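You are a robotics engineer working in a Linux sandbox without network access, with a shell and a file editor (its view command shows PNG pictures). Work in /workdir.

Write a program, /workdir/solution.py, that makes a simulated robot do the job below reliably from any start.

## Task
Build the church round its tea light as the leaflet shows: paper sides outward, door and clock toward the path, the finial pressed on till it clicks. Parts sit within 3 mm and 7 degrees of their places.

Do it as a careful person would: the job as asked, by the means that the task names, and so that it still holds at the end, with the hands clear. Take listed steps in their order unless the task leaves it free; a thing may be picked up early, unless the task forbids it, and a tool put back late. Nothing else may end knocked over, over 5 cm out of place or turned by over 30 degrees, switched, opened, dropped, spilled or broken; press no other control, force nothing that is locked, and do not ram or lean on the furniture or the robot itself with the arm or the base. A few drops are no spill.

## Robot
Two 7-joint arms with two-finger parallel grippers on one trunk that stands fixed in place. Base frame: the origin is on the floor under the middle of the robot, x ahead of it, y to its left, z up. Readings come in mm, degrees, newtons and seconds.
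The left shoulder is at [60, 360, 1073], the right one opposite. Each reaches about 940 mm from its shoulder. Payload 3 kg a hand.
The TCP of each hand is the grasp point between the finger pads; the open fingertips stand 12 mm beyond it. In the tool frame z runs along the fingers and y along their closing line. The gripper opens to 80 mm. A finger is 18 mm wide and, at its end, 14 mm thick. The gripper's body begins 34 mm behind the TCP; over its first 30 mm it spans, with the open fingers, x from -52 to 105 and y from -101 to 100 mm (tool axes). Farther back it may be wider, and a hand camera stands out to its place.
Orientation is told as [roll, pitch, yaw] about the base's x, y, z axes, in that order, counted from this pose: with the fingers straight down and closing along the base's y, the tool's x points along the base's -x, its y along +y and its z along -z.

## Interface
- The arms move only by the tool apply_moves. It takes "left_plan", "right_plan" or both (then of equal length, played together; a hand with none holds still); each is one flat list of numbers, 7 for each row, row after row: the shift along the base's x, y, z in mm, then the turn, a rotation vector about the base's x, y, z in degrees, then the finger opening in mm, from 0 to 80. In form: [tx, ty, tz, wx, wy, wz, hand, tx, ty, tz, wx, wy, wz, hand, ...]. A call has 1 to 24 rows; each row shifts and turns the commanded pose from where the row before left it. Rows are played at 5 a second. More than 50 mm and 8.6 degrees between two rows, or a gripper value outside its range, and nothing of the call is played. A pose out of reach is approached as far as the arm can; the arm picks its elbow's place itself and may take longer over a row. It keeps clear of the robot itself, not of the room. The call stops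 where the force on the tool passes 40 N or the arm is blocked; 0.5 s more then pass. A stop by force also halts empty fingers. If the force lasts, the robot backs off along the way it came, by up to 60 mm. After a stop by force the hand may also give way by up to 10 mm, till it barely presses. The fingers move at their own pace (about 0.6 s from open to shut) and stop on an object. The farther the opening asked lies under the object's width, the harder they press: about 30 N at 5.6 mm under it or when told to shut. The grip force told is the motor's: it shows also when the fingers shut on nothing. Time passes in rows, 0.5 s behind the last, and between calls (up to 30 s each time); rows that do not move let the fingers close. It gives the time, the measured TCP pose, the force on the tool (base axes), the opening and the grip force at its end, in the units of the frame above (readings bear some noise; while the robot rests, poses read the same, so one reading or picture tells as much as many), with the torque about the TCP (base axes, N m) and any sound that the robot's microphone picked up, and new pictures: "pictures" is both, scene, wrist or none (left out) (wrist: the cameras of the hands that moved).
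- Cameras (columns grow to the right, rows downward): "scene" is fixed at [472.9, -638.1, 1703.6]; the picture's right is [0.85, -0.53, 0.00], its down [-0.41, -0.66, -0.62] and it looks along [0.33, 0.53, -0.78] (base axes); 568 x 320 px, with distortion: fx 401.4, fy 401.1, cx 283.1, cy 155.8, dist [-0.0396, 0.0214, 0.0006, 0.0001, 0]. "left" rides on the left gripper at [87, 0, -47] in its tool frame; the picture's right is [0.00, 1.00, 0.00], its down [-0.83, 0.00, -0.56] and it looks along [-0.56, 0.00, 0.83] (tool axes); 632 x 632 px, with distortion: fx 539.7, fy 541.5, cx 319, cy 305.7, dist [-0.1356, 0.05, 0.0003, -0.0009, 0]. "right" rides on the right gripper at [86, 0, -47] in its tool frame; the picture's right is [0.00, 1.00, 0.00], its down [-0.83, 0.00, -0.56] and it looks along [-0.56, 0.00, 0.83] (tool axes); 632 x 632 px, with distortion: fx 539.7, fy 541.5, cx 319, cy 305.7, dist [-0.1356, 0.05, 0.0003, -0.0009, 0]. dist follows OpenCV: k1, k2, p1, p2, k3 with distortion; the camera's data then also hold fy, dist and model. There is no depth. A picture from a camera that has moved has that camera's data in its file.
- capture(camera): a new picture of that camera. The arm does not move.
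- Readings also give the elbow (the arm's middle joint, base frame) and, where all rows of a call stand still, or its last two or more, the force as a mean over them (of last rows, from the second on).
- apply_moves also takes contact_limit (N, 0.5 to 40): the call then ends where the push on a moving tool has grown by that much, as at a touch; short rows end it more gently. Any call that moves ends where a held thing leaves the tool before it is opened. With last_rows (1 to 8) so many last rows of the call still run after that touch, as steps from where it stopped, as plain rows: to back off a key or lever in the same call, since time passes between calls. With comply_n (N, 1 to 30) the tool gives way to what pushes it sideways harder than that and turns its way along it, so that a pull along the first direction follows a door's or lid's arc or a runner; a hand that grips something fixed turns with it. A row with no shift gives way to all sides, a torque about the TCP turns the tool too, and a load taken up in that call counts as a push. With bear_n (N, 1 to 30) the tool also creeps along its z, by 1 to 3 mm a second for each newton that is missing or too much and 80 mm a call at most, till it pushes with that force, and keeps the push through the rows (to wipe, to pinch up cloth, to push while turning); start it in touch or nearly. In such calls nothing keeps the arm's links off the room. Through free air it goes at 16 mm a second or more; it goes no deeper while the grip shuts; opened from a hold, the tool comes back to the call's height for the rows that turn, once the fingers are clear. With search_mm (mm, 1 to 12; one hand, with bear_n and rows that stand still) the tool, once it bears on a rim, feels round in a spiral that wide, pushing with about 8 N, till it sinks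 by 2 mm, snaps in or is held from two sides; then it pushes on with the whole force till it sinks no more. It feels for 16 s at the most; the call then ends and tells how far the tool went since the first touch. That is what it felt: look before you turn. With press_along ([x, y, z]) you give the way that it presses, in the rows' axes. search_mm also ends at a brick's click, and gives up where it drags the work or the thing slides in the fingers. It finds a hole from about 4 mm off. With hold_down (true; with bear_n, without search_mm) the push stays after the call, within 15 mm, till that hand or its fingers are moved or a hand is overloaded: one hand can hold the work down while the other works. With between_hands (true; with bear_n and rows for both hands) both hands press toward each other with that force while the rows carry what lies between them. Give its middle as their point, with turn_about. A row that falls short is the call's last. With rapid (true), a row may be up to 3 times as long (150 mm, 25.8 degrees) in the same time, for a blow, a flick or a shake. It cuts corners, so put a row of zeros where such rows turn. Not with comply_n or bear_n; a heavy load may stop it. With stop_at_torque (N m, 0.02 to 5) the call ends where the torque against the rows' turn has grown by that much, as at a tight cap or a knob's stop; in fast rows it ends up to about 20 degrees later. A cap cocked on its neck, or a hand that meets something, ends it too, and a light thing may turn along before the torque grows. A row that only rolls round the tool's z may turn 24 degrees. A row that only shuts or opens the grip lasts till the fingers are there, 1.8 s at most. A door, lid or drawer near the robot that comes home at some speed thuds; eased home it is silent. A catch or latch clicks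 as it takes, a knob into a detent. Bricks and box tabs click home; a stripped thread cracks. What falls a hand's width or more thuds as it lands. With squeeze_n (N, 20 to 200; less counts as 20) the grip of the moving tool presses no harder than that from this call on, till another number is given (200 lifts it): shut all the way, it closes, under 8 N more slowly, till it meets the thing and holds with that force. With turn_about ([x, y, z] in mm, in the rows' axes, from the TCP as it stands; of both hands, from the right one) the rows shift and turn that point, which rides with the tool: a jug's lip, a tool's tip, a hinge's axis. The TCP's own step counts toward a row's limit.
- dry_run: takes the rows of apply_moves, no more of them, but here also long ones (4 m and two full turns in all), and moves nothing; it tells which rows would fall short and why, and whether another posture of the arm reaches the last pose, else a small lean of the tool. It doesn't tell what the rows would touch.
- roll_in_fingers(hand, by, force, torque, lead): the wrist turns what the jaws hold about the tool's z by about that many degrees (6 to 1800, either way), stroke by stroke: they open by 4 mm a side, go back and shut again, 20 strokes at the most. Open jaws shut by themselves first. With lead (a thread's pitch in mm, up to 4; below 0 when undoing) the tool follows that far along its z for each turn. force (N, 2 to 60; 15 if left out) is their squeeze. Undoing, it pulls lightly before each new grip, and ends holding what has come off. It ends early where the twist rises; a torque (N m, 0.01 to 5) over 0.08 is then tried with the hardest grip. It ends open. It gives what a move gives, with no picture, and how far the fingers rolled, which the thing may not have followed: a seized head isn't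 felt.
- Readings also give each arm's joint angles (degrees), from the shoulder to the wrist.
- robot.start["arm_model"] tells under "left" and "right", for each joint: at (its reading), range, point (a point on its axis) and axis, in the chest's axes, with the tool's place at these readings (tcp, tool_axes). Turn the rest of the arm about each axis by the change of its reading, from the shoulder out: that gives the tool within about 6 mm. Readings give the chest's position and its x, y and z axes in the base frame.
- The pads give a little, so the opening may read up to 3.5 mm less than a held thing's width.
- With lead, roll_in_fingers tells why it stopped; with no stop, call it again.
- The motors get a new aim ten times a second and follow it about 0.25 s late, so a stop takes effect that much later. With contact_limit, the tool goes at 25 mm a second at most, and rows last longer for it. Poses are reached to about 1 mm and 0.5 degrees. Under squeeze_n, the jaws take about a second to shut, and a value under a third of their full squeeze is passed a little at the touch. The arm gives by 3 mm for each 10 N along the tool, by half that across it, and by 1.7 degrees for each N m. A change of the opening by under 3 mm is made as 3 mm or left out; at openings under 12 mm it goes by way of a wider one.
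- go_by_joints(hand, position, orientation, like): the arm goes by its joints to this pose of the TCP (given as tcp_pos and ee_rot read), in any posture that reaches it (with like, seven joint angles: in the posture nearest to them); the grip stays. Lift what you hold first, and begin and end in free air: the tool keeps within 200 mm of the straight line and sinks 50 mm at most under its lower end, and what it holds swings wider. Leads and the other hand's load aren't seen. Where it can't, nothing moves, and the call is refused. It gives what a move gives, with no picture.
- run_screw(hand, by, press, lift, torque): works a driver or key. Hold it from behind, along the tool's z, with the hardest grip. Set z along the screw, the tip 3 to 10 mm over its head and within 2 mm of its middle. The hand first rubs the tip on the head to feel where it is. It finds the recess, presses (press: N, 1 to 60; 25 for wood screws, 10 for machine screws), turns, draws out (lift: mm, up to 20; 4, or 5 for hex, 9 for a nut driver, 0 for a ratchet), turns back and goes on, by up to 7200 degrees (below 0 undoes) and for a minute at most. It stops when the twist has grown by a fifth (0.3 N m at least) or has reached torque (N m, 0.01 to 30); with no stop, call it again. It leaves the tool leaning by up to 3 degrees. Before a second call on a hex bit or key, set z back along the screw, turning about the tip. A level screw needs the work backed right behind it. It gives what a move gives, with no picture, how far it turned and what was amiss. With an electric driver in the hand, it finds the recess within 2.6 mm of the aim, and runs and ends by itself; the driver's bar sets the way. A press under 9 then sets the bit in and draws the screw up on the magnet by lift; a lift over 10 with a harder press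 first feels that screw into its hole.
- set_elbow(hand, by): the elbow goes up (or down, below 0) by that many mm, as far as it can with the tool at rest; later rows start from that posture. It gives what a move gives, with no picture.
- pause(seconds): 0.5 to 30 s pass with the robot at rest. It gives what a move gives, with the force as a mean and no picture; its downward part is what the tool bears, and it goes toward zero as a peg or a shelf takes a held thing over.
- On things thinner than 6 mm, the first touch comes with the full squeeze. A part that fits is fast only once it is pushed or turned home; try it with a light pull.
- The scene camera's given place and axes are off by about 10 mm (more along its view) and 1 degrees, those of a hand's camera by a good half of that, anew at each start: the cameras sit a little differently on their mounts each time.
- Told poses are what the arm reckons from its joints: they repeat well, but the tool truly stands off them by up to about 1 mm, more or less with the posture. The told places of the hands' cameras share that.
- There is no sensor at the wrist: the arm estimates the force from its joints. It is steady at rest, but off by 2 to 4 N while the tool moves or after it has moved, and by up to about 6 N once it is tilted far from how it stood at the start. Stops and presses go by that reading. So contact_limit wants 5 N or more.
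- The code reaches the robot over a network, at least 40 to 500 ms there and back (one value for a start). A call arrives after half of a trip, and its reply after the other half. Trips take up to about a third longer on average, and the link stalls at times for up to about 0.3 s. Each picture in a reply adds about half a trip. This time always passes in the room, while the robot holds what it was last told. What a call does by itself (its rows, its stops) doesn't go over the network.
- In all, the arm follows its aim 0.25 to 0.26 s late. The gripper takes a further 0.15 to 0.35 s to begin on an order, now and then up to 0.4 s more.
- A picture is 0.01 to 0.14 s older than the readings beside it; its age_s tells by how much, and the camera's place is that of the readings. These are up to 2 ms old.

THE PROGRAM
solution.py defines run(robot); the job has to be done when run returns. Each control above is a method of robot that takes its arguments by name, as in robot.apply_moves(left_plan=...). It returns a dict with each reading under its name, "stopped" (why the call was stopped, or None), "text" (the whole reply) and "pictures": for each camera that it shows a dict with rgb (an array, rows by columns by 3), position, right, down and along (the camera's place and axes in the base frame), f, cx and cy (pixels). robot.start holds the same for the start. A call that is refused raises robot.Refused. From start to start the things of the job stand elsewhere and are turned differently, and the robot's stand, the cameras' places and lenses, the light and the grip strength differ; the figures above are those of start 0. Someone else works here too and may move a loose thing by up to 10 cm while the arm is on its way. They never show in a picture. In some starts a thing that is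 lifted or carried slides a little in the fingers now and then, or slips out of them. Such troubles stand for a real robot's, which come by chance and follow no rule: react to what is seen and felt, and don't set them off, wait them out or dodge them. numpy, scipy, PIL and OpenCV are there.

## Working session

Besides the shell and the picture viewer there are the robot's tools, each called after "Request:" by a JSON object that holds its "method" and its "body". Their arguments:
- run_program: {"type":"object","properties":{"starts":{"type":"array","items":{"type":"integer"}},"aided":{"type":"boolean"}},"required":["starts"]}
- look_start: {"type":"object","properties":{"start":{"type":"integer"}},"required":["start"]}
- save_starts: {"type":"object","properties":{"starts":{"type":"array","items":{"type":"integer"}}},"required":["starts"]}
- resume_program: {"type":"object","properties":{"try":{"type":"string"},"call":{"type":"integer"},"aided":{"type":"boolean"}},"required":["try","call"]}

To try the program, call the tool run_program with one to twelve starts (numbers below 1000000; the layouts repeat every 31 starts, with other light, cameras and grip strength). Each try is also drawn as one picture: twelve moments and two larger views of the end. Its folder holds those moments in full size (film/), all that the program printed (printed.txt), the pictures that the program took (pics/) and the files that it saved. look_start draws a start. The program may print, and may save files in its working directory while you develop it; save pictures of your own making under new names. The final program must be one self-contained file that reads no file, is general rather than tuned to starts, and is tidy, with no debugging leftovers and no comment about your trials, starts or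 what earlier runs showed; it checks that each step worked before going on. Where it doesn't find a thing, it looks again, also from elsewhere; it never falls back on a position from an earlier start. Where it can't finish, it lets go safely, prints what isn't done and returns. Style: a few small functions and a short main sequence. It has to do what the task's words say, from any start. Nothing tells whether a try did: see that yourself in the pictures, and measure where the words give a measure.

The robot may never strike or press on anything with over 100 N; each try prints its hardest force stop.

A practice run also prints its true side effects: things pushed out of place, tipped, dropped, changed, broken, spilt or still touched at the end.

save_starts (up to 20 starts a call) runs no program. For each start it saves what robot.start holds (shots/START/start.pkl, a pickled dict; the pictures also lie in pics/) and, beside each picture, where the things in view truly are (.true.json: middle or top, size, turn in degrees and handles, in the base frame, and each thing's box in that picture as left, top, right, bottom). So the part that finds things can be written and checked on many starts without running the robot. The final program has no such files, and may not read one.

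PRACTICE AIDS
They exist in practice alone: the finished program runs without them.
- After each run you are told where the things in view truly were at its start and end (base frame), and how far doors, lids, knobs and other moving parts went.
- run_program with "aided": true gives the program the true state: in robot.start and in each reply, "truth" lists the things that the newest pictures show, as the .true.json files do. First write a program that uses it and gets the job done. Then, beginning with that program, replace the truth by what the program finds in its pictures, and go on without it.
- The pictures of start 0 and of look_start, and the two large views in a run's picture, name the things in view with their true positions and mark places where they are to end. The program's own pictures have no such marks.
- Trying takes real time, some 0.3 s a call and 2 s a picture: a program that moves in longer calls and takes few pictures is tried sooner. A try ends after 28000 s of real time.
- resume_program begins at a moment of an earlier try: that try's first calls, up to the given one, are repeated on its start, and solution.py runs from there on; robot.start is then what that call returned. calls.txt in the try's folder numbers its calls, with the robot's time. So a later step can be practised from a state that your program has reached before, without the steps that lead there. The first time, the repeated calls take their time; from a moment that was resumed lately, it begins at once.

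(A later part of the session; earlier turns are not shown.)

```bash
cd /workdir && cat src/p8_carry.py src/p9_main.py
```

```text
# ---------------------------------------------------------------- planning a carry

Pick = collections.namedtuple("Pick", "arm grip start posture")
Put = collections.namedtuple("Put", "end posture seated")
NO_CARRY = (np.inf, None, None)
PICK_RISE = 65
TIPPING = 24


def depth_of(thing, seated):
    return thing.depth if seated else 12 * thing.flat


def picks(bench, room, thing, start):
    """All ways to take a part that stands at a pose, by arm: their costs and the picks."""
    choice, found = thing.grips_at(start), {}
    for arm in (arm for arm in bench.arms if arm.calibrated):
        options = zip(choice, *grasp_options(arm, room, choice, start @ thing.turns, thing.spare, PICK_RISE))
        found[arm] = [(cost + grip.cost, Pick(arm, grip, tool @ inv(grip.pose), posture))
                      for grip, cost, tool, posture in options if cost < np.inf]
    return {arm: options for arm, options in found.items() if options}


def best_carry(room, thing, ways, end, seated):
    """The easiest of the ways to take a part that also brings it to a pose: its cost, the pick and the put."""
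    best = NO_CARRY
    for arm, options in ways.items():
        costs, plans = zip(*options)
        choice, rise = [plan.grip for plan in plans], depth_of(thing, seated) + 15
        puts, tools, postures = grasp_options(arm, room, choice, end @ thing.turns, 3.5, rise)
        i = (puts + costs).argmin()
        best = min(best, (puts[i] + costs[i], plans[i], Put(tools[i] @ inv(choice[i].pose), postures[i], seated)),
                   key=first)
    return best


def stands(bench, room, thing, tip):
    """Free places where a part can be put, leaning by the angle tip: for a wall in the holder, else where
    the kit lay or on the base."""
    if thing.flat:
        rest = thing.laid(pose(pitch=tip)) @ pose((0, 0, 16 * (tip != 0 and thing.shape is not WALL)))
        return [slot @ rest for slot in empty_slots(bench, thing)]
    places = [(a + b) / 2 for a in bench.places for b in bench.places if np.linalg.norm(a - b) < 200]
    places = list({tuple(np.rint(place[:2] / 35)): np.r_[place[:2], bench.table] for place in places}.values())
    places += [carry(bench.base.T, (x, y, 20)) for x in (-98, 98) for y in (20, 50) if tip == 0]
    back = unit(np.cross(thing.last[:3, 2], UP)) * (lean(thing.last) - tip)
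    rest = thing.laid(twist(np.r_[0, 0, 0, back]) @ thing.last)
    yaws = range(0, 360 if tip else 360 // len(thing.turns), 45)
    poses = np.array([pose(place, yaw=yaw) @ rest for place in places for yaw in yaws])
    return list(poses[~room.hits(spread(raised(poses, 11), skins(thing.shape.solids, 8)), 14)])


def stand_tips(thing):
    """The angles at which a part may be put down. One that lay can be laid again or, if squat, left to tip upright."""
    if lean(thing.last) < 40:
        return (0,)
    return (0, *thing.tips[:1 + thing.flat]) + (TIPPING,) * (thing.shape in (TEA_LIGHT, CLOCK, BELFRY))


def awkwardness(bench, thing, points):
    """How hard it is to grip at points: for the things that tower near them, and for being far from the arms."""
    tops = np.vstack([carry(T, skins(shape.solids, 8)) for shape, T in bench.standing(thing)])
    steep = [max((tops[:, 2] - bench.table) / (np.hypot(*(tops - point)[:, :2].T) + 20)) for point in points]
    far = np.min([np.linalg.norm(points - arm.chain.points[0], axis=1) for arm in bench.arms if arm.calibrated], 0)
    return steep + (far - 740).clip(0) / 60


def direct_carry(bench, thing, seat):
    """The carry straight to a part's seat."""
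    room = bench.room(thing)
    return best_carry(room, thing, picks(bench, room, thing, thing.T), seat, True)


def staged_carry(bench, thing, seat):
    """The carry to a stand from which another grip can take the part on to its seat."""
    room, best, followed = bench.room(thing), NO_CARRY, 0
    ways = picks(bench, room, thing, thing.T)
    options = [stand for tip in stand_tips(thing) for stand in stands(bench, room, thing, tip)]
    for tried, stand in enumerate(sorted(options, key=lambda T: gap(T, thing.T)[0] + gap(T, seat)[0])):
        cost, pick_plan, put_plan = best_carry(room, thing, ways, stand, False)
        if cost < best[0]:
            cost += best_carry(room, thing, picks(bench, room, thing, stand), seat, True)[0]
            best, followed = min(best, (cost, pick_plan, put_plan), key=first), followed + 1
        if best[0] < 2 + tried / 2 or followed > 40:
            break
    return best


def easing_carry(bench, thing, _):
    """The carry to a stand where a part leans less or has more room, though the way on is not yet known."""
    room = bench.room(thing)
    ways = picks(bench, room, thing, thing.T)
    options = [thing.T] + [stand for tip in stand_tips(thing) for stand in stands(bench, room, thing, tip)]
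    middles, heads = spread(np.array(options), thing.shape.middle + np.outer((0, 70), UP)).transpose(1, 0, 2)
    badness = (awkwardness(bench, thing, middles) + awkwardness(bench, thing, heads)) / 2
    badness += np.array([lean(T) for T in options]) / 20
    better = [options[i] for i in badness.argsort() if badness[i] < badness[0] - 0.4]
    carries = (best_carry(room, thing, ways, stand, False) for stand in better)
    return next((plan for plan in carries if plan[0] < np.inf), NO_CARRY)


def plan_carry(bench, thing):
    """The next pick and put for a part, if any. It changes places with its like, if that one is easier to bring."""
    twins = [part for part in bench.parts if part.shape is thing.shape and not part.done]
    for cramped in (False, True):
        thing.cramped = cramped
        for planner in [direct_carry] * (not thing.unsure) + [staged_carry] + [easing_carry] * cramped:
            cost, pick_plan, put_plan, twin = min(
                ((*planner(bench, twin, bench.base.T @ thing.seat), twin) for twin in twins), key=first)
            if cost < np.inf:
                note("plan", thing.name, arm=pick_plan.arm.name[0].upper() if thing.cramped else pick_plan.arm.name[0], cost=cost, tilt=round(180 - lean(pick_plan.grip.pose)), via=not put_plan.seated)
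                thing.T, twin.T, thing.on, twin.on = twin.T, thing.T, twin.on, thing.on
                thing.last, twin.last = twin.last, thing.last
                return pick_plan, put_plan
    return None


def plan_put(bench, arm, seated):
    """A put for the load as it is held now: into its seat, if that is asked for and in reach, else on a stand."""
    thing, room = arm.load, bench.room()
    for tip in ([None] if seated else []) + list(stand_tips(thing)):
        ends = [bench.base.T @ thing.seat] if tip is None else stands(bench, room, thing, tip)
        ends = (np.reshape(ends, (-1, 1, 4, 4)) @ thing.turns).reshape(-1, 4, 4)
        ends = ends[abs((ends @ inv(arm.hold))[:, 2, 1]) < 0.45]
        cost, postures = rate(arm, room, ends @ inv(arm.hold), arm.opening + 7, depth_of(thing, tip is None) + 15)
        cost += np.linalg.norm(ends[:, :3, 3] - thing.middle, axis=1) / 100
        note("replan", thing.name, cost=cost.min(initial=np.inf), tip=str(tip))
        if cost.min(initial=np.inf) < np.inf:
            return Put(ends[cost.argmin()], postures[cost.argmin()], tip is None)
    raise Trouble("there is no place to put it")


# ---------------------------------------------------------------- holding

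SHOW = pose((450, 0, 1290)) @ DOWN


def squared(tool, T, hold):
    """How a part that is seen at T sits in the fingers, which let it differ from hold only in the pads' plane."""
    return twist(untwist(inv(tool) @ T @ inv(hold)) * [1, 0, 1, 0, 1, 0]) @ hold


def fit_hold(arm, view, span):
    """The hold within span of the known one that best explains a picture, and the share of edges that was found."""
    shape, pivot, starts = arm.load.gauge, inv(arm.hold), [arm.tool @ arm.hold]
    fingers = [(hand_shape(round(arm.opening), False), arm.tool)]
    if span:
        guesses = [arm.tool @ twist(step) @ arm.hold for step in grid((span, 0, span, 0, 40, 0), (8, 1, 8, 1, 10, 1))]
        twists = grid((4, 0, 4, 0, 5, 0), (1, 1, 1, 1, 2.5, 1))
        starts += search([view], shape, guesses, pivot, twists, 2, fingers, 5, shape is TREE_FOOT)
    T, share = best_fit([view], shape, starts, pivot, (3, 0.5, 3, 0.2, 3, 0.2), fingers)
    note("hold", arm.load.name, [view], shape, T, fingers, share=share, step=untwist(inv(arm.tool) @ T @ pivot)[[0, 2, 4]])
    return squared(arm.tool, T, arm.hold), share


def watch_hold(arm, view):
    """Follow a slide of the load by the hand's own camera, which sees walls only edge-on and not all trees' feet."""
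    thing, edge_on = arm.load, arm.opening < 10
    if thing.shape is TREE and len(view.edges(TREE_FOOT, arm.tool @ arm.hold)[0]) < 70:
        return
    hold, share = fit_hold(arm, view, 0)
    if share < 0.62 and not edge_on:
        hold, share = max((hold, share + 0.1), fit_hold(arm, view, 8), key=lambda pair: pair[1])
    off = max(gap(inv(hold), inv(arm.hold)))
    if share < (0.72 * 0.85 ** thing.misses if edge_on else 0.45) or off > (5 if edge_on else 7):
        thing.misses += edge_on
        raise Trouble("it has slid in the fingers")
    if share > 0.6 and off > (2.2 if thing.shape is TREE else 1) and not edge_on:
        arm.hold = hold


def measure_hold(bench, arm):
    """Measure how the load sits in the fingers; a wall or a tree is shown to the other hand's camera.
    Gives whether the hold is still a sure one."""
    watcher = bench.other(arm)
    if watcher.calibrated and (arm.opening < 10 or arm.load.shape is TREE):
        travel(bench, arm, posture_of(arm, SHOW))
        sight = sights(carry(arm.tool @ arm.hold, arm.load.shape.middle), 290, [-50], [-90 * watcher.side])[0]
        watcher.parked = False
        swing_over(watcher, bench.airspace(), posture_of(watcher, sight))
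        view = watcher.look()
    else:
        view = arm.look()
    hold, share = fit_hold(arm, view, 24 if arm.load.flat else 16 if arm.load.shape is TREE else 8)
    keep("shown", arm, view, bench)
    seen, slide = share > (0.55 if arm.load.flat else 0.4), gap(inv(hold), inv(arm.hold))
    if seen and max(slide) > 1.5:
        arm.hold = hold
    return seen and slide[0] < 10


# ---------------------------------------------------------------- pushing a part that no grip can reach

PUSHERS = np.array([pose(pitch=tilt, yaw=yaw) @ DOWN for tilt in (0, -22, 22, -45, 45) for yaw in range(0, 360, 20)])


def free_slides(bench, thing, points):
    """The shifts by which a part's points can slide without nearing the table's edge, the most helpful first."""
    known = np.vstack([carry(T, shape.corners) for shape, T in bench.standing()] + bench.places)
    shifts = np.vstack([circle(length, 0) for length in (35, 70, 105)])
    swept = points + np.linspace(0.3, 1, 12)[:, None, None, None] * shifts[:, None]
    free = bench.room(thing).heights(swept, 0).max((0, 2)) < points[:, 2].min() + 4
    free &= Solid([(x, y, z) for x, y, _ in known for z in (0, 2000)]).distance(thing.middle + shifts) < 0
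    badness = awkwardness(bench, thing, thing.middle + shifts) + np.linalg.norm(shifts, axis=1) / 300
    return shifts[free][badness[free].argsort()]


def plan_push(bench, thing):
    """The arm, its posture above the start, the tool's start and the shift of the most helpful push."""
    points, room, clear = carry(thing.T, skins(thing.shape.solids, 4)), bench.room(), bench.room(thing)
    fingers = spread(PUSHERS, skins(hand_shape(0, False).solids, 3))
    rise = points[:, 2].min() + 3 - fingers[..., 2].min(1)
    low = fingers[..., 2] + rise[:, None] < points[:, 2].max() + 2
    for shift in free_slides(bench, thing, points):
        way, tools = unit(shift), PUSHERS.copy()
        back = np.where(low, fingers @ way, -99).max(1) - ((points - thing.middle) @ way).min() + 3
        tips = thing.middle * [1, 1, 0] - np.outer(back, way) + np.outer(rise, UP)
        tools[:, :3, 3] = tips - np.outer(8 * PUSHERS[:, :3, 2] @ np.cross(UP, way), np.cross(UP, way))
        for arm in sorted((arm for arm in bench.arms if arm.calibrated), key=lambda arm: arm.parked):
            cost, postures = rate(arm, room, tools, 0, PICK_RISE)
            for share in (0.33, 0.67, 1):
                cost[cost < np.inf] += rate(arm, clear, pose(share * shift) @ tools[cost < np.inf], 0, 0)[0]
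            if cost.min() < np.inf:
                return arm, postures[cost.argmin()], tools[cost.argmin()], shift
    raise Lost("it is out of reach", thing, weight=4)


def push_aside(bench, thing):
    """Slide a part to a freer place with the shut fingers. It then has to be looked for."""
    arm, posture, tool, shift = plan_push(bench, thing)
    note("push", thing.name, arm=arm.name, shift=shift, tilt=180 - lean(tool))
    travel(bench, arm, posture, 0)
    thing.lost = True
    arm.descend(tool)
    thing.last = pose(shift) @ thing.T
    arm.go(pose(shift) @ tool, 4, contact_limit=8)
    arm.go(pose(-4 * unit(shift)) @ arm.aim)
    arm.go(backed(arm.aim, PICK_RISE))
    raise Lost("it is out of reach", thing, weight=2)


# ---------------------------------------------------------------- picking and putting

NEAR_MISSES = (0, 2, -2, 4, -4)


def pick(bench, thing, plan):
    """Measure a part from above, take it and lift it."""
    arm, turn, hold, low = plan.arm, inv(thing.T) @ plan.start, inv(plan.grip.pose), carry(thing.T, 25 * UP)
    views = look_from(bench, slant(low), low, 210) if thing.shape is TREE else []
    travel(bench, arm, plan.posture, plan.grip.width + 2 * thing.spare)
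    views.append(arm.look())
    keep("pick", arm, views[-1], bench, thing)
    refit(bench, bench.holder if thing.on is bench.holder else thing, views, 10, 0.36 if thing.shape is TREE else 0.7)
    take_stock(bench, views, thing)
    if any(part.lost for part in bench.parts):
        raise Trouble("a part has been moved")
    tool = thing.T @ turn @ plan.grip.pose
    if not all(arm.move(backed(tool, height), 5, contact_limit=8) for height in (45, 6, 0)):
        bench.snags.append(tool)
        raise Lost("the fingers met something", thing, thing.on or thing)
    arm.set_grip(0)
    note("grip", thing.name, opening=arm.opening)
    if not -4 < arm.opening - plan.grip.width < 2:
        raise Lost("the fingers did not close on it", thing, thing.on or thing)
    arm.load, arm.hold = thing, squared(arm.tool, thing.T @ turn, hold)
    thing.T, thing.on = None, None
    arm.go(raised(tool, PICK_RISE), 10)


def push_down(arm, level):
    """Go down gently till the tool is at a level or gets no farther; gives how far short it came to rest."""
    short = np.inf
    for _ in range(4):
        arm.move(raised(arm.aim, level - 2.5 - arm.aim[2, 3]), 3, contact_limit=7)
        before, short = short, arm.tool[2, 3] - level
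        note("down", "", short=short, push=arm.push, stop=bool(arm.reply["stopped"]))
        if short < 2 or before - short < 0.7:
            break
    return short


def lower(arm, tool, depth):
    """Line the load up over the mouth of its place, feel through that, and go on till it is depth deep;
    gives how far short it came to rest."""
    for height in (9, 6, 4, 3, 3, 3, 3):
        arm.descend(raised(tool, depth + height))
        if height < 5 and np.linalg.norm(((arm.tool - tool) @ arm.hold)[:2, 3]) < 0.45:
            break
    free = arm.push
    for _ in range(16):
        arm.move(raised(arm.aim, -1), 2)
        if arm.tool[2, 3] < tool[2, 3] + depth - 4:
            note("mouth", "", tries=_, push=arm.push - free)
            return push_down(arm, tool[2, 3])
        if arm.push > free + 6.5:
            break
    note("rim", "", deep=tool[2, 3] + depth - arm.tool[2, 3], push=arm.push - free)
    return max(arm.tool[2, 3] - tool[2, 3], depth - 4)


def insert(bench, arm, plan):
    """Measure the load's place and lower the load into it, feeling round it on a miss; gives the part's pose."""
    thing, depth = arm.load, depth_of(arm.load, plan.seated)
    anchor = bench.named(thing.anchor) if plan.seated else bench.holder
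    place = inv(anchor.T) @ plan.end
    for miss in NEAR_MISSES[:5 if thing.shape is TREE else 3]:
        view = arm.look()
        keep("hover", arm, view, bench)
        watch_hold(arm, view)
        refit(bench, anchor, [view], 4, 0.55)
        end = anchor.T @ place
        tool = pose(miss * np.cross(arm.tool[:3, 1], UP)) @ end @ inv(arm.hold)
        short = lower(arm, tool, depth)
        if short < min(5 + depth / 10, depth - 4.5):
            return end
        if short > depth + 2.5:
            break
        arm.go(raised(arm.aim, tool[2, 3] + depth + 15 - arm.aim[2, 3]), 5)
    raise Trouble("it does not go in")


def press(arm, floor, clicks):
    """Push down by small steps till the push is hard, the tool has sunk to the floor, or, which gives True,
    more than so many clicks have been heard."""
    for _ in range(24):
        if arm.clicks > clicks or arm.push > 28 or arm.tool[2, 3] < floor:
            break
        arm.move(raised(arm.aim, -1), 1)
        note("press", "", over=arm.tool[2, 3] - floor, push=arm.push, clicks=arm.clicks)
    arm.move(raised(arm.aim, max(0, arm.push) / 5), 2)
    return arm.clicks > clicks


def let_go(arm):
    arm.load = None
    arm.set_grip(arm.opening + 9)
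    arm.go(raised(arm.aim, 45), 10)


def put(bench, arm, plan):
    """Bring the load to its seat or to a stand, let it go, and see that it stands there."""
    thing, end = arm.load, plan.end
    travel(bench, arm, plan.posture)
    clicks = arm.clicks
    if plan.seated or thing.flat:
        end = insert(bench, arm, plan)
    else:
        push_down(arm, (end @ inv(arm.hold))[2, 3] - 2)
    if thing.shape is FINIAL and plan.seated:
        bench.clicked = press(arm, (end @ inv(arm.hold))[2, 3] - 2, clicks)
    bench.shift(thing, end)
    thing.on = bench.base if plan.seated else bench.holder if thing.flat else None
    let_go(arm)
    view = arm.look()
    keep("placed", arm, view, bench, thing)
    thing.lost = thing.unsure or abs(lean(end) - TIPPING) < 5
    if plan.seated:
        thing.done = settled(bench, thing, [view])


def press_home(bench, finial):
    """Press the finial on with the shut fingers, their tips or their sides, till it clicks."""
    ways = [pose((0, 6, 42)) @ DOWN] + [pose((0, 6, 40), pitch=tilt) @ DOWN for tilt in (-90, 90)]
    tools, options = (finial.T @ finial.turns[:, None] @ np.array(ways)).reshape(-1, 4, 4), []
    for arm in (arm for arm in bench.arms if arm.calibrated):
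        cost, postures = rate(arm, bench.room(finial), tools, 0, 25)
        options.append((cost.min() + arm.parked, arm, tools[cost.argmin()], postures[cost.argmin()]))
    cost, arm, tool, posture = min(options, key=first)
    if cost == np.inf:
        raise Trouble("its top is out of reach")
    travel(bench, arm, posture, 0)
    clicks = arm.clicks
    arm.move(raised(tool, 1), 2, contact_limit=8)
    bench.clicked = press(arm, tool[2, 3] - 3, clicks)
    arm.go(raised(arm.aim, 25), 10)
# ---------------------------------------------------------------- the job


def back_off(bench):
    """After a mishap, bring the hands up, the empty ones open."""
    for arm in bench.arms:
        if not arm.parked:
            if not arm.load:
                arm.set_grip(max(arm.grip, arm.opening + 10))
            if arm.tool[2, 3] < bench.table + 340:
                arm.move(raised(arm.aim, 30), 10)


def regain(bench, thing):
    """Find a lost thing: a part on its seat, if it was last seen there, else wherever it is."""
    if thing.seat is None:
        return hunt(bench, thing)
    seat = bench.base.T @ thing.seat
    if np.linalg.norm((carry(seat, thing.shape.middle) - thing.middle)[:2]) < 15:
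        bench.shift(thing, seat)
        thing.on, thing.done = bench.base, settled(bench, thing, [])
    if thing.lost:
        retrieve(bench, thing)


def advance(bench, part, mishaps):
    """Take the next step toward having a part in its seat; mishaps counts those with it so far."""
    loaded = [arm for arm in bench.arms if arm.load]
    lost = [thing for thing in bench.things if thing.lost]
    if lost:
        regain(bench, lost[0])
    elif loaded:
        sure = measure_hold(bench, loaded[0]) and not part.unsure
        put(bench, loaded[0], plan_put(bench, loaded[0], sure and loaded[0].load is part and mishaps % 2 == 1))
    elif part.done:
        press_home(bench, part)
    elif plans := plan_carry(bench, part):
        pick_plan, put_plan = plans
        if not put_plan.seated:
            take_stock(bench, look_from(bench, UP, put_plan.end[:3, 3], 400))
        pick(bench, part, pick_plan)
        put(bench, pick_plan.arm, put_plan)
    else:
        push_aside(bench, part)


def undone(bench):
    return [part for part in bench.parts if not part.done or (part.shape is FINIAL and not bench.clicked)]


def build(bench):
    """Seat the parts in their order, trying again after a mishap."""
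    steps, mishaps = collections.Counter(), collections.Counter()
    while undone(bench):
        part = undone(bench)[0]
        steps[part] += 1
        try:
            advance(bench, part, mishaps[part])
        except Trouble as trouble:
            note("TROUBLE", part.name, why=str(trouble))
            mishaps[part] += trouble.weight
            if mishaps[part] > 9:
                raise Trouble(f"{part.name}: {trouble}") from trouble
            with contextlib.suppress(Lost):
                back_off(bench)
        if steps[part] > 24:
            raise Trouble(f"{part.name}: it does not stay in its place")


def review(bench):
    """Look once more at the finial, which tops all the tower, and at the first tree, and mend what is amiss."""
    for part in bench.named("finial"), bench.named("first tree"):
        part.lost, part.done = True, False
    build(bench)


def set_down(bench, arm):
    """Lay the load down on a free place where the kit lay."""
    room = bench.room()
    tools = np.array([pose(np.r_[place[:2], bench.table + 20]) @ DOWN for place in bench.places])
    cost, postures = rate(arm, room, tools, 80, 130)
    if cost.min() < np.inf:
        travel(bench, arm, postures[cost.argmin()])
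        arm.move(tools[cost.argmin()], 3, contact_limit=7)
        let_go(arm)


def clear_hands(bench):
    for arm in sorted(bench.arms, key=lambda arm: arm.parked):
        with contextlib.suppress(Trouble):
            if arm.load:
                set_down(bench, arm)
    for arm in bench.arms:
        with contextlib.suppress(Trouble):
            park(bench, arm)


def run(robot):
    bench = Bench(robot)
    try:
        survey(bench)
        build(bench)
        review(bench)
    except (Trouble, ValueError, robot.Refused) as trouble:
        note("CRASH", "", why=repr(trouble))
        print(f"Not done: {', '.join(part.name for part in undone(bench))} ({trouble}).")
    clear_hands(bench)
```

```bash
cd /workdir && cat src/p6_plan.py src/p3_view.py
```

```text
# ---------------------------------------------------------------- planning


class Room:
    """The heights of what stands on the table, on a 1 mm grid. What is clear of it is clear from above, too.
    Snags are the tool poses on the way to which the fingers have met something."""

    def __init__(self, table, placed, snags=()):
        solids = [(solid, T) for shape, T in placed for solid in shape.solids]
        corners = np.vstack([carry(T, solid.corners) for solid, T in solids] + [np.zeros(3)])[:, :2]
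        self.origin = np.floor(corners.min(0)) - 40
        heights = np.full((np.ceil(corners.max(0)) + 40 - self.origin).astype(int), table, np.float32)
        for solid, T in solids:
            cells = carry(T, solid.corners)[:, :2] - self.origin
            (x0, y0), (x1, y1) = cells.min(0).astype(int), cells.max(0).astype(int) + 2
            a, b, c, d = (solid.planes @ inv(T)).T
            x, y = np.meshgrid(np.arange(x0, x1) + self.origin[0], np.arange(y0, y1) + self.origin[1], indexing="ij")
            z = (0.3 - a * x[..., None] - b * y[..., None] - d) / np.where(abs(c) < 1e-6, 1e-6, c)
            top, bottom = z[..., c > -1e-6].min(2), z[..., c <= -1e-6].max(2)
            heights[x0:x1, y0:y1] = np.maximum(heights[x0:x1, y0:y1], np.where(top >= bottom, top, table))
        self.table, self.maps, self.snags = table, {0: heights}, snags

    def heights(self, points, margin):
        """The heights under points, with all things grown by the margin."""
        if margin not in self.maps:
            self.maps[margin] = cv2.dilate(self.maps[0], disc(margin)) + 0.7 * margin
        cells = np.rint(points[..., :2] - self.origin).astype(int).clip(0, np.array(self.maps[0].shape) - 1)
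        return self.maps[margin][cells[..., 0], cells[..., 1]]

    def hits(self, points, margin):
        """Per row of points, whether one of them comes closer to something than the margin."""
        return (points[..., 2] < self.heights(points, margin)).any(-1)

    def crowding(self, tools, opening):
        """How tight the hand stands at each tool pose: 0 with room to spare, infinite where it would touch."""
        solids = hand_shape(round(opening)).solids
        fingers, body = spread(tools, skins(solids[:4], 3)), spread(tools, skins(solids[4:], 7))
        tight = self.hits(fingers, 3) + 1.0 * self.hits(body, 7) + self.hits(body, 15)
        tight += body[..., 2].min(1) < self.table + 24
        for snag in self.snags:
            tight += 3 * (np.linalg.norm(tools - snag, axis=1)[:, 3] < 20) * (abs(tools[:, :, 1] @ snag[:, 1]) > 0.85)
        return np.where(self.hits(fingers, 1) | self.hits(body, 4), np.inf, 0.7 * tight)

    def blocks(self, arm, joints, margin):
        """In which postures the arm, its hand or its load come closer to something than the margin."""
        tools, links = arm.chain.outline(joints)
        points = skins(hand_shape(round(arm.opening)).solids, 10)
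        if arm.load:
            points = np.vstack([points, carry(arm.hold, skins(arm.load.shape.solids, 8))])
        bumped = (abs(joints[:, None] - arm.bumps).max(2) < 10).any(1)
        return bumped | self.hits(spread(tools, points), margin) | self.hits(links, 15 if margin > 8 else 8)


def rate(arm, room, tools, opening, rise):
    """Per tool pose, the cost of coming down to it from the height rise, and the posture at that height."""
    cost, postures = np.full(len(tools), np.inf), np.zeros((len(tools), 7))
    stretch = np.linalg.norm(tools[:, :3, 3] - 200 * tools[:, :3, 2] - arm.chain.points[0], axis=1)
    index = np.flatnonzero((abs(tools[:, 2, 1]) < 0.75) & (stretch < 830) & (arm.side * tools[:, 1, 3] > -260))
    cost[index] = room.crowding(tools[index], opening) + 8 * abs(tools[index, 2, 1])
    index = np.flatnonzero(cost < np.inf)
    if len(index):
        above = np.array([backed(tool, rise) for tool in tools[index]])
        high, strain = arm.chain.solve(above, lambda joints: room.hits(arm.chain.outline(joints)[1], 15))
        low, reached = arm.chain.follow(tools[index], high)
        reached &= ~room.hits(arm.chain.outline(low)[1], 15)
        cost[index] += np.where(reached, (strain + arm.chain.strain(low)) / 2, np.inf)
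        postures[index] = high
    return cost, postures


def grasp_options(arm, room, choice, poses, spare, rise):
    """For each grip of a choice, on a part that counts as standing at any of the poses: the least cost,
    the tool pose and the posture above it."""
    tools = poses @ np.array([grip.pose for grip in choice])[:, None]
    cost, postures = rate(arm, room, tools.reshape(-1, 4, 4), min(80, choice[0].width + 2 * spare), rise)
    best = cost.reshape(len(tools), -1).argmin(1) + np.arange(len(tools)) * len(poses)
    return cost[best], tools.reshape(-1, 4, 4)[best], postures[best]


def clearing(arm, room, joints):
    """The lowest tool pose and posture straight above a posture in which the arm stands clear."""
    tools = np.array([raised(arm.chain.forward(joints[None])[0][0], height) for height in range(0, 200, 10)])
    postures, reached = arm.chain.follow(tools, np.tile(joints, (len(tools), 1)))
    clear = reached & ~room.blocks(arm, postures, 12)
    best = clear.argmax() if clear.any() else max(0, reached.sum() - 1)
    return tools[best], postures[best]


def route(arm, room, goal):
    """Postures that lead the arm from where it stands to the goal posture, clear of the room."""
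    def line(a, b):
        return np.linspace(a, b, int(abs(b - a).max() / 1.5) + 8)

    def leaves(a, b, margin):
        blocked = room.blocks(arm, line(a, b), margin)
        return not blocked[blocked.argmin():].any()

    def lifts(joints, margin):
        tool = arm.chain.forward(joints[None])[0][0]
        inward = unit((arm.chain.points[0] - tool[:3, 3]) * [1, 1, 0])
        ways = ((0, 0), (50, 0), (110, 0), (20, 70), (70, 70), (180, 30), (160, 150), (280, 100), (330, 250))
        targets = np.array([pose(up * UP + back * inward) @ tool for up, back in ways])
        postures = arm.chain.follow(targets, np.tile(joints, (len(ways), 1)))[0]
        return [(up + back, q) for (up, back), q in zip(ways, postures)
                if up == 0 or (q[3] > min(40, joints[3]) and leaves(joints, q, 3) and leaves(joints, q, margin))]

    for margin, near in ((30, 8), (12, 8), (12, 3)):
        ends = lifts(goal, near)
        for _, a, b in sorted(((g + h, a, b) for g, a in lifts(arm.joints, near) for h, b in ends), key=first):
            way = line(a, b)
            heights = arm.chain.forward(way)[0][:, 2, 3]
            if heights.min() > min(heights[0], heights[-1]) - 40 and not room.blocks(arm, way, margin).any():
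                return list(np.linspace(a, b, int(abs(b - a).max() / 60) + 2)) + [goal]
    raise Trouble("no free way for the arm")
# ---------------------------------------------------------------- pictures and edge fitting

NUDGES = [twist(0.1 * axis) for axis in np.eye(6)]
PAINTS = {"white": ((-0.04, 0.05), (-0.1, 0.05), (0.9, 9)),
          "paper": ((-0.01, 0.07), (-0.16, -0.02), (0.5, 9)),
          "dial": ((-0.02, 0.22), (-0.28, 0.02), (0.3, 9)),
          "wood": ((0.08, 0.25), (-0.36, -0.17), (0.2, 9)),
          "gold": ((0.08, 0.3), (-1.3, -0.42), (0.1, 9)),
          "red": ((0.45, 1.3), (-0.15, 0.15), (-0.1, 9)),
          "green": ((-0.55, -0.28), (-0.25, -0.08), (0.1, 9)),
          "blue": ((-0.6, -0.1), (0.2, 0.9), (-0.2, 9)),
          "bristle": ((-0.05, 0.07), (-0.1, 0.03), (0.35, 1.25))}


def disc(radius):
    return cv2.getStructuringElement(cv2.MORPH_ELLIPSE, (2 * radius + 1,) * 2)


class View:
    """One picture, from a camera at tool @ mount. Blinds are the placed shapes of the fingers before it."""

    def __init__(self, picture, tool, mount, blinds):
        self.tool, self.mount, self.blinds = tool, mount, blinds
        self.focal = np.array([picture["f"], picture.get("fy", picture["f"])], float)
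        self.centre = np.array([picture["cx"], picture["cy"]], float)
        self.dist = np.array(picture.get("dist", np.zeros(5)), float)
        self.rgb = np.asarray(picture["rgb"], np.uint8)
        self.size = np.array(self.rgb.shape[1::-1])
        self.grains, self.tints = {}, {}

    @property
    def camera(self):
        return self.tool @ self.mount

    def lens(self, points):
        x, y = (points[:, :2] / np.maximum(points[:, 2:], 1)).T.clip(-1.3, 1.3)
        k1, k2, p1, p2, k3 = self.dist
        r = x * x + y * y
        scale = 1 + r * (k1 + r * (k2 + r * k3))
        bent = [x * scale + 2 * p1 * x * y + p2 * (r + 2 * x * x), y * scale + p1 * (r + 2 * y * y) + 2 * p2 * x * y]
        return np.column_stack(bent) * self.focal + self.centre

    def project(self, points):
        return self.lens(carry(inv(self.camera), points))

    def inside(self, pixels, border=3):
        return ((pixels >= border) & (pixels <= self.size - 1 - border)).all(1)

    def rays(self, pixels):
        plain = (np.asarray(pixels, float).reshape(-1, 1, 2) - self.centre) / self.focal
        plain = cv2.undistortPoints(plain, np.eye(3), self.dist)[:, 0]
        return np.column_stack([plain, np.ones(len(plain))]) @ self.camera[:3, :3].T

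    def ground(self, pixels, z):
        """Where the sight lines of pixels meet the level z."""
        eye, rays = self.camera[:3, 3], self.rays(pixels)
        return eye + rays * ((z - eye[2]) / np.minimum(rays[:, 2:], -1e-3))

    def free(self, points, others=()):
        """Which points lie in the picture with neither the hand nor one of the other things before them."""
        return self.inside(self.project(points)) & unhidden(self.camera[:3, 3], points, self.blinds + list(others))

    def edges(self, shape, T, others=()):
        """The visible edge points of a shape: index, pixel and the edge's normal in the picture."""
        index = shape.showing(carry(inv(T), self.camera[:3, 3]))
        index = index[self.free(carry(T, shape.points[index]), others)]
        pixels = self.project(carry(T, shape.points[index]))
        along = self.project(carry(T, shape.points[index] + 0.2 * shape.along[index])) - pixels
        return index, pixels, unit(along)[:, ::-1] * [1, -1]

    def cover(self, placed):
        """The pixels that placed shapes take up."""
        mask = np.zeros(self.rgb.shape[:2], np.uint8)
        for shape, T in placed:
            for solid in shape.solids:
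                corners = carry(inv(self.camera) @ T, solid.corners)
                if corners[:, 2].min() > 1:
                    cv2.fillConvexPoly(mask, cv2.convexHull(np.rint(self.lens(corners)).astype(np.int32)), 1)
        return mask

    def vacant(self, others):
        """The pixels well clear of the hand and the other things."""
        return cv2.dilate(self.cover(self.blinds + list(others)), np.ones((7, 7), np.uint8)) == 0

    def colours(self):
        """Per pixel, the logarithms of redness, blueness and brightness against the dark counter."""
        image = cv2.GaussianBlur(self.rgb.astype(np.float32), (0, 0), 1) + 8
        level = image.mean(2)
        image = np.log(image / np.median(image[level <= np.percentile(level, 40)], axis=0))
        return np.dstack([image[..., 0] - image[..., 1], image[..., 2] - image[..., 1], image.max(2)])

    def tint(self, paint):
        """Per pixel, how well it matches a paint, from 0 to 1."""
        if paint not in self.tints:
            low, high = np.array(PAINTS[paint], np.float32).T
            miss = np.maximum(low - self.colours, self.colours - high).clip(0) / np.float32([0.04, 0.05, 0.2])
            match = np.exp(-np.square(miss).sum(2))
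            if paint == "bristle":
                level = self.colours[..., 2]
                rough = cv2.medianBlur(abs(level - cv2.GaussianBlur(level, (0, 0), 2.5)), 5)
                match *= np.clip(cv2.GaussianBlur(rough, (0, 0), 3) / 0.016 - 0.4, 0, 1)
                match = cv2.morphologyEx(cv2.medianBlur(match, 5), cv2.MORPH_OPEN, disc(6))
            self.tints = dict([*self.tints.items()][-2:] + [(paint, match)])
        return self.tints[paint]

    def grain(self, blur):
        """Per pixel, the direction of the colour steps near it as a doubled-angle vector of length 0 to 1."""
        if blur not in self.grains:
            image = cv2.GaussianBlur(np.sqrt(self.rgb.astype(np.float32) + 20) * 24, (0, 0), 1.0)
            x, y = (cv2.Sobel(image, -1, *axis, scale=1 / 8) for axis in ((1, 0), (0, 1)))
            tensor = np.dstack([(x * x - y * y).sum(2), (2 * x * y).sum(2), (x * x + y * y).sum(2)])
            tensor = cv2.GaussianBlur(tensor[..., :2] / (tensor[..., 2:] + 20), (0, 0), blur)
            self.grains = {blur: tensor * max(1, blur / 1.5)}
        return self.grains[blur]

    def steps(self, pixels, normals, reach):
        """The three strongest colour steps across each edge point: offsets in pixels, and strengths."""
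        offsets = np.arange(-reach - 2.5, reach + 2.6, 0.5)
        image, profile = self.rgb.astype(np.float32), 0
        for side in (-1.2, 0, 1.2):
            middle = pixels + side * normals[:, ::-1] * [1, -1]
            where = (middle[:, None] + offsets[:, None] * normals[:, None]).astype(np.float32)
            profile = profile + cv2.remap(image, where, None, cv2.INTER_LINEAR, borderMode=cv2.BORDER_REPLICATE) / 3
        slope = np.linalg.norm(gaussian_filter1d(profile, 1.3, axis=1, order=1), axis=2) * 2
        before, here, after = slope[:, 3:-5], slope[:, 4:-4], slope[:, 5:-3]
        peaks = np.where((here > before) & (here >= after), here, 0)
        where = offsets[4:-4] + 0.25 * (before - after) / np.minimum(before - 2 * here + after, -1e-6)
        best = np.argsort(-peaks, axis=1)[:, :3]
        return np.take_along_axis(where, best, 1), np.take_along_axis(peaks, best, 1)


def pixel_slopes(view, points, axes):
    """How the pixels of points move per unit of each part of a twist about the given axes, a pose."""
    pixels, local = view.project(points), carry(inv(axes), points)
    return np.array([view.project(carry(axes @ nudge, local)) - pixels for nudge in NUDGES]) / 0.1


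def match_edges(view, shape, T, axes, reach, others):
    """Per visible edge point: how a twist moves it across its edge, its miss in pixels, and a weight."""
    index, pixels, normals = view.edges(shape, T, others)
    if len(index) < 4:
        return np.zeros((0, 6)), np.zeros(0), np.zeros(0)
    offsets, strengths = view.steps(pixels, normals, reach)
    trust = np.clip((strengths - 2.5) / 10, 0, 1) * (strengths / (strengths[:, :1] + 1e-6)) ** 0.5
    weights = trust / (1 + (offsets / (0.4 * reach)) ** 2) ** 2
    best = weights.argmax(1)[:, None]
    slopes = (pixel_slopes(view, carry(T, shape.points[index]), axes) * normals).sum(2).T
    return slopes, np.take_along_axis(offsets, best, 1)[:, 0], np.take_along_axis(weights, best, 1)[:, 0]


def fit(views, shape, T, pivot, slack, others=(), reaches=(6, 4, 3, 2, 2)):
    """Slide a shape's edges onto the pictures. Slack is how far it may stray, per axis of the pivot, a frame
    that rides on the shape. Gives the pose and the share of the visible edge that was found there."""
    stiffness, strayed = 1 / np.square(np.array(slack, float)), np.zeros(6)
    for reach in reaches:
        matches = [match_edges(view, shape, T, T @ pivot, reach, others) for view in views]
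        slopes, misses, weights = (np.concatenate(part) for part in zip(*matches))
        if len(misses) < 8:
            return T, 0.0
        robust = weights
        for _ in range(4):
            weighted = slopes.T * robust
            step = np.linalg.solve(weighted @ slopes + np.diag(stiffness), weighted @ misses - stiffness * strayed)
            robust = weights / (1 + ((misses - slopes @ step) / (0.3 * reach)) ** 2)
        T, strayed = T @ pivot @ twist(step) @ inv(pivot), strayed + step
    return T, float(np.mean((weights > 0.03) & (abs(misses - slopes @ step) < 1.2)))


def grid(spans, step):
    """All twists within the half widths given per axis; step is one number or one per axis."""
    axes = [np.linspace(-half, half, 2 * int(np.ceil(half / size)) + 1)
            for half, size in zip(spans, np.broadcast_to(step, 6))]
    return np.stack(np.meshgrid(*axes), -1).reshape(-1, 6)


def search(views, shape, guesses, pivot, twists, blur=2.0, others=(), keep=3, paint=False):
    """The poses, among the guesses moved by the small twists, that lie best along the pictures' edges
    and, if asked, on the shape's paint."""
    def sample(view, image, points, weights, T):
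        pixels, slopes = view.project(carry(T, points)), pixel_slopes(view, carry(T, points), T @ pivot)
        places = (np.float32(pixels + np.tensordot(batch, slopes, 1)) for batch in batches)
        values = (cv2.remap(image, where, None, cv2.INTER_NEAREST, borderMode=cv2.BORDER_REPLICATE) for where in places)
        return np.concatenate([np.tensordot(value, weights, weights.ndim) for value in values])

    found, dots = [], shape.dots[shape.paint]
    dots, batches = dots[::len(dots) // 60 + 1], np.array_split(twists, len(twists) // 1000 + 1)
    for T in guesses:
        total, count = np.zeros(len(twists)), 0
        for view in views:
            index, _, normals = view.edges(shape, T, others)
            some = np.unique(np.linspace(0, len(index) - 1, min(len(index), 160)).astype(int))
            (x, y), count = normals[some].T, count + len(some)
            if len(some):
                total += sample(view, view.grain(blur), shape.points[index[some]], np.c_[x * x - y * y, 2 * x * y], T)
            if paint:
                total += sample(view, view.tint(shape.paint), dots, np.full(len(dots), len(some) / len(dots)), T)
        for _ in range(keep if len(guesses) < 4 else 1):
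            best = total.argmax()
            found.append((total[best] / (count + 10), T @ pivot @ twist(twists[best]) @ inv(pivot)))
            total[np.linalg.norm(twists - twists[best], axis=1) < 3] = -1e3
    return [T for _, T in sorted(found, key=first, reverse=True)[:keep]]


def best_fit(views, shape, starts, pivot, slack, others=(), reaches=(6, 4, 3, 2, 2)):
    return max((fit(views, shape, T, pivot, slack, others, reaches) for T in starts), key=lambda pair: pair[1])


def level_pivot(shape, T):
    """A frame in the middle of a shape that is level when the shape stands at T."""
    pivot = pose(shape.middle)
    if lean(T) > 20:
        pivot[:3, :3] = T[:3, :3].T
    return pivot
```

```bash
cd /workdir && python3 t27.py 2>&1 | cut -c1-170; cat t26.py | head -40
```

```text
0 034_start10 red do ([1, 1, 65], 0) [194, 177, 176, 174, 188, 192, 169, 17, 3, 188] 0.8
1 038_start1 first  ([-484, -361, -907], 90) [1140, 1169, 1130, 1144, 1156, 1148, 1150, 1161, 1158, 1157] 0.7
2 038_start1 red do ([2, 6, 65], 0) [4, 17, 92, 70, 238, 217, 60, 65, 94, 220] 0.8
3 038_start2 first  ([-2, -28, 39], 0) [192, 205, 152, 6, 47, 192, 159, 226, 213, 5] 0.7
4 038_start2 blue w ([11, -28, 44], 46) [2, 172, 139, 169, 125, 149, 201, 149, 168, 172] 0.8
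5 038_start4 first  ([-8, -26, 39], 0) [187, 18, 183, 4, 191, 235, 165, 226, 235, 162] 0.7
6 038_start4 blue w ([74, 142, 44], 90) [296, 222, 3, 338, 295, 314, 259, 182, 274, 313] 0.8
7 038_start5 blue w ([146, -65, 39], 90) [1, 7, 118, 94, 118, 94, 93, 118, 118, 132] 0.9
8 038_start5 red do ([-861, -1213, -907], 90) [1804, 1813, 1827, 1833, 1728, 1841, 1822, 1840, 1800, 1785] 0.9
9 038_start6 second ([-160, -13, -877], 0) [909, 946, 914, 908, 939, 911, 910, 911, 914, 917] 0.6
10 038_start6 red do ([0, -3, 65], 0) [226, 223, 222, 122, 132, 222, 125, 129, 204, 205] 0.9
11 038_start7 second ([-32, 20, 18], 117) [0, 186, 91, 8, 86, 105, 113, 84, 12, 99] 0.7
12 038_start7 blue w ([121, -67, 3], 90) [1, 122, 129, 254, 126, 19, 54, 258, 56, 58] 0.8
13 044_start0 second ([11, 24, 39], 0) [183, 18, 201, 189, 1, 196, 199, 24, 22, 202] 0.7
14 044_start0 blue w ([-22, -21, 114], 43) [195, 192, 190, 195, 168, 171, 179, 166, 177, 2] 0.9
15 044_start0 red do ([-1, -6, 65], 0) [5, 94, 19, 10, 15, 9, 57, 94, 44, 41] 0.8
16 044_start10 first  ([18, -43, 23], 90) [3, 3, 6, 221, 211, 205, 224, 169, 225, 231] 0.7
17 044_start10 second ([-25, 51, 16], 98) [2, 97, 95, 105, 209, 207, 107, 103, 111, 102] 0.7
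18 044_start10 blue w ([-4, 15, 77], 0) [1, 1, 65, 119, 111, 60, 156, 126, 10, 156] 0.8
19 044_start11 first  ([-69, 26, 19], 93) [1, 5, 3, 6, 6, 14, 132, 100, 121, 129] 0.7
20 044_start11 second ([-63, -74, 19], 93) [1, 2, 128, 123, 118, 130, 119, 251, 107, 166] 0.7
21 044_start11 red do ([57, 294, 44], 90) [296, 301, 303, 292, 294, 299, 302, 181, 174, 193] 0.8
22 044_start12 second ([60, -14, 53], 0) [179, 231, 196, 200, 207, 242, 158, 197, 222, 159] 0.8
23 044_start12 blue w ([9, -4, 77], 8) [130, 124, 124, 121, 112, 126, 133, 137, 118, 126] 0.8
24 044_start13 first  ([-6, -1, 51], 0) [3, 186, 139, 137, 7, 144, 138, 136, 13, 144] 0.7
25 044_start13 second ([-8, 13, 53], 0) [0, 138, 150, 140, 151, 153, 141, 148, 104, 143] 0.7
26 044_start13 blue w ([-45, 11, 77], 8) [111, 174, 113, 112, 91, 131, 156, 124, 133, 161] 0.8
27 044_start3 second ([-2, 40, 51], 0) [220, 180, 178, 179, 196, 186, 194, 172, 181, 178] 0.7
28 044_start3 blue w ([-6, -32, 108], 70) [208, 247, 203, 241, 200, 4, 248, 231, 237, 230] 0.9
29 044_start3 red do ([6, -10, 115], 54) [176, 153, 161, 152, 166, 189, 154, 151, 163, 178] 0.9
30 044_start8 first  ([1, -20, 21], 90) [1, 138, 141, 139, 223, 213, 225, 222, 172, 170] 0.7
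31 044_start9 first  ([31, -138, 23], 90) [235, 2, 223, 272, 275, 256, 277, 250, 275, 223] 0.7
32 044_start9 blue w ([45, 111, 42], 135) [304, 151, 164, 150, 176, 122, 152, 181, 162, 150] 0.9
33 044_start9 red do ([-265, -87, -907], 90) [1091, 1083, 1094, 1089, 1022, 1080, 997, 1063, 1071, 1002] 0.8
34 047_start261 first  ([18, -11, 43], 45) [269, 265, 267, 262, 267, 266, 274, 2, 288, 265] 0.7
# dataset of dropped things: the pictures that followed each slip
from dev import *
import re,os
out=[]
for d in sorted(glob.glob('runs/0[34]*/tape.pkl')):
    d=d.split('/')[1]
    if d[:3]<'034': continue
    log=open(f'runs/{d}/log.txt').read()
    ev=[(m.group(1),int(m.group(2))) for m in re.finditer(r'TROUBLE ([a-z ]+) (\d+) it slipped',log)]
    ev=[e for e in ev if any(w in e[0] for w in('wall','gable','roof'))]
    if not ev or not os.path.exists(f'runs/{d}/kept.pkl') or log.count('mount')!=4: continue
    b,nom,cal=mounts_of(d);kept=pickle.load(open(f'runs/{d}/kept.pkl','rb'))
    for k in kept: cal[k['arm']]=k['mount'] if k['when']!='shown' else cal[k['arm']]
    f=open(f'runs/{d}/tape.pkl','rb');pickle.load(f);n=0;pics=[];pos={}
    while True:
        try: kk,r=pickle.load(f)
        except Exception: break
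        if r is None: continue
        n+=1;pos[n]={h:r[h+'_tcp_pos'] for h in('left','right')}
        for h,p in (r.get('pictures') or {}).items():
            if h in cal: pics.append((n,h,p,pose(r[h+'_tcp_pos'],*r[h+'_ee_rot'])@DOWN,r[h+'_opening'],r.get('truth')))
    for name,at in ev:
        before=[p for p in pics if p[0]<at][-1];k=[k for k in kept if np.allclose(k['vtool'],before[3],atol=.01)]
        after=[p for p in pics if p[0]>at][:5]
        if not k or len(after)<3 or not after[0][5]: continue
        out.append(dict(run=d,name=name,at=at,things=k[0]['things'],last=pos[at][before[1]],views=[(p,tool,cal[h],o) for _,h,p,tool,o,_ in after],truth=[t for p in after[:3] for t in p[5] if 'tilt' in t]))
pickle.dump(out,open('/tmp/drops.pkl','wb'));print(len(out),collections.Counter((o['run'][:3],o['name'].split()[-1]) for o in out))
```

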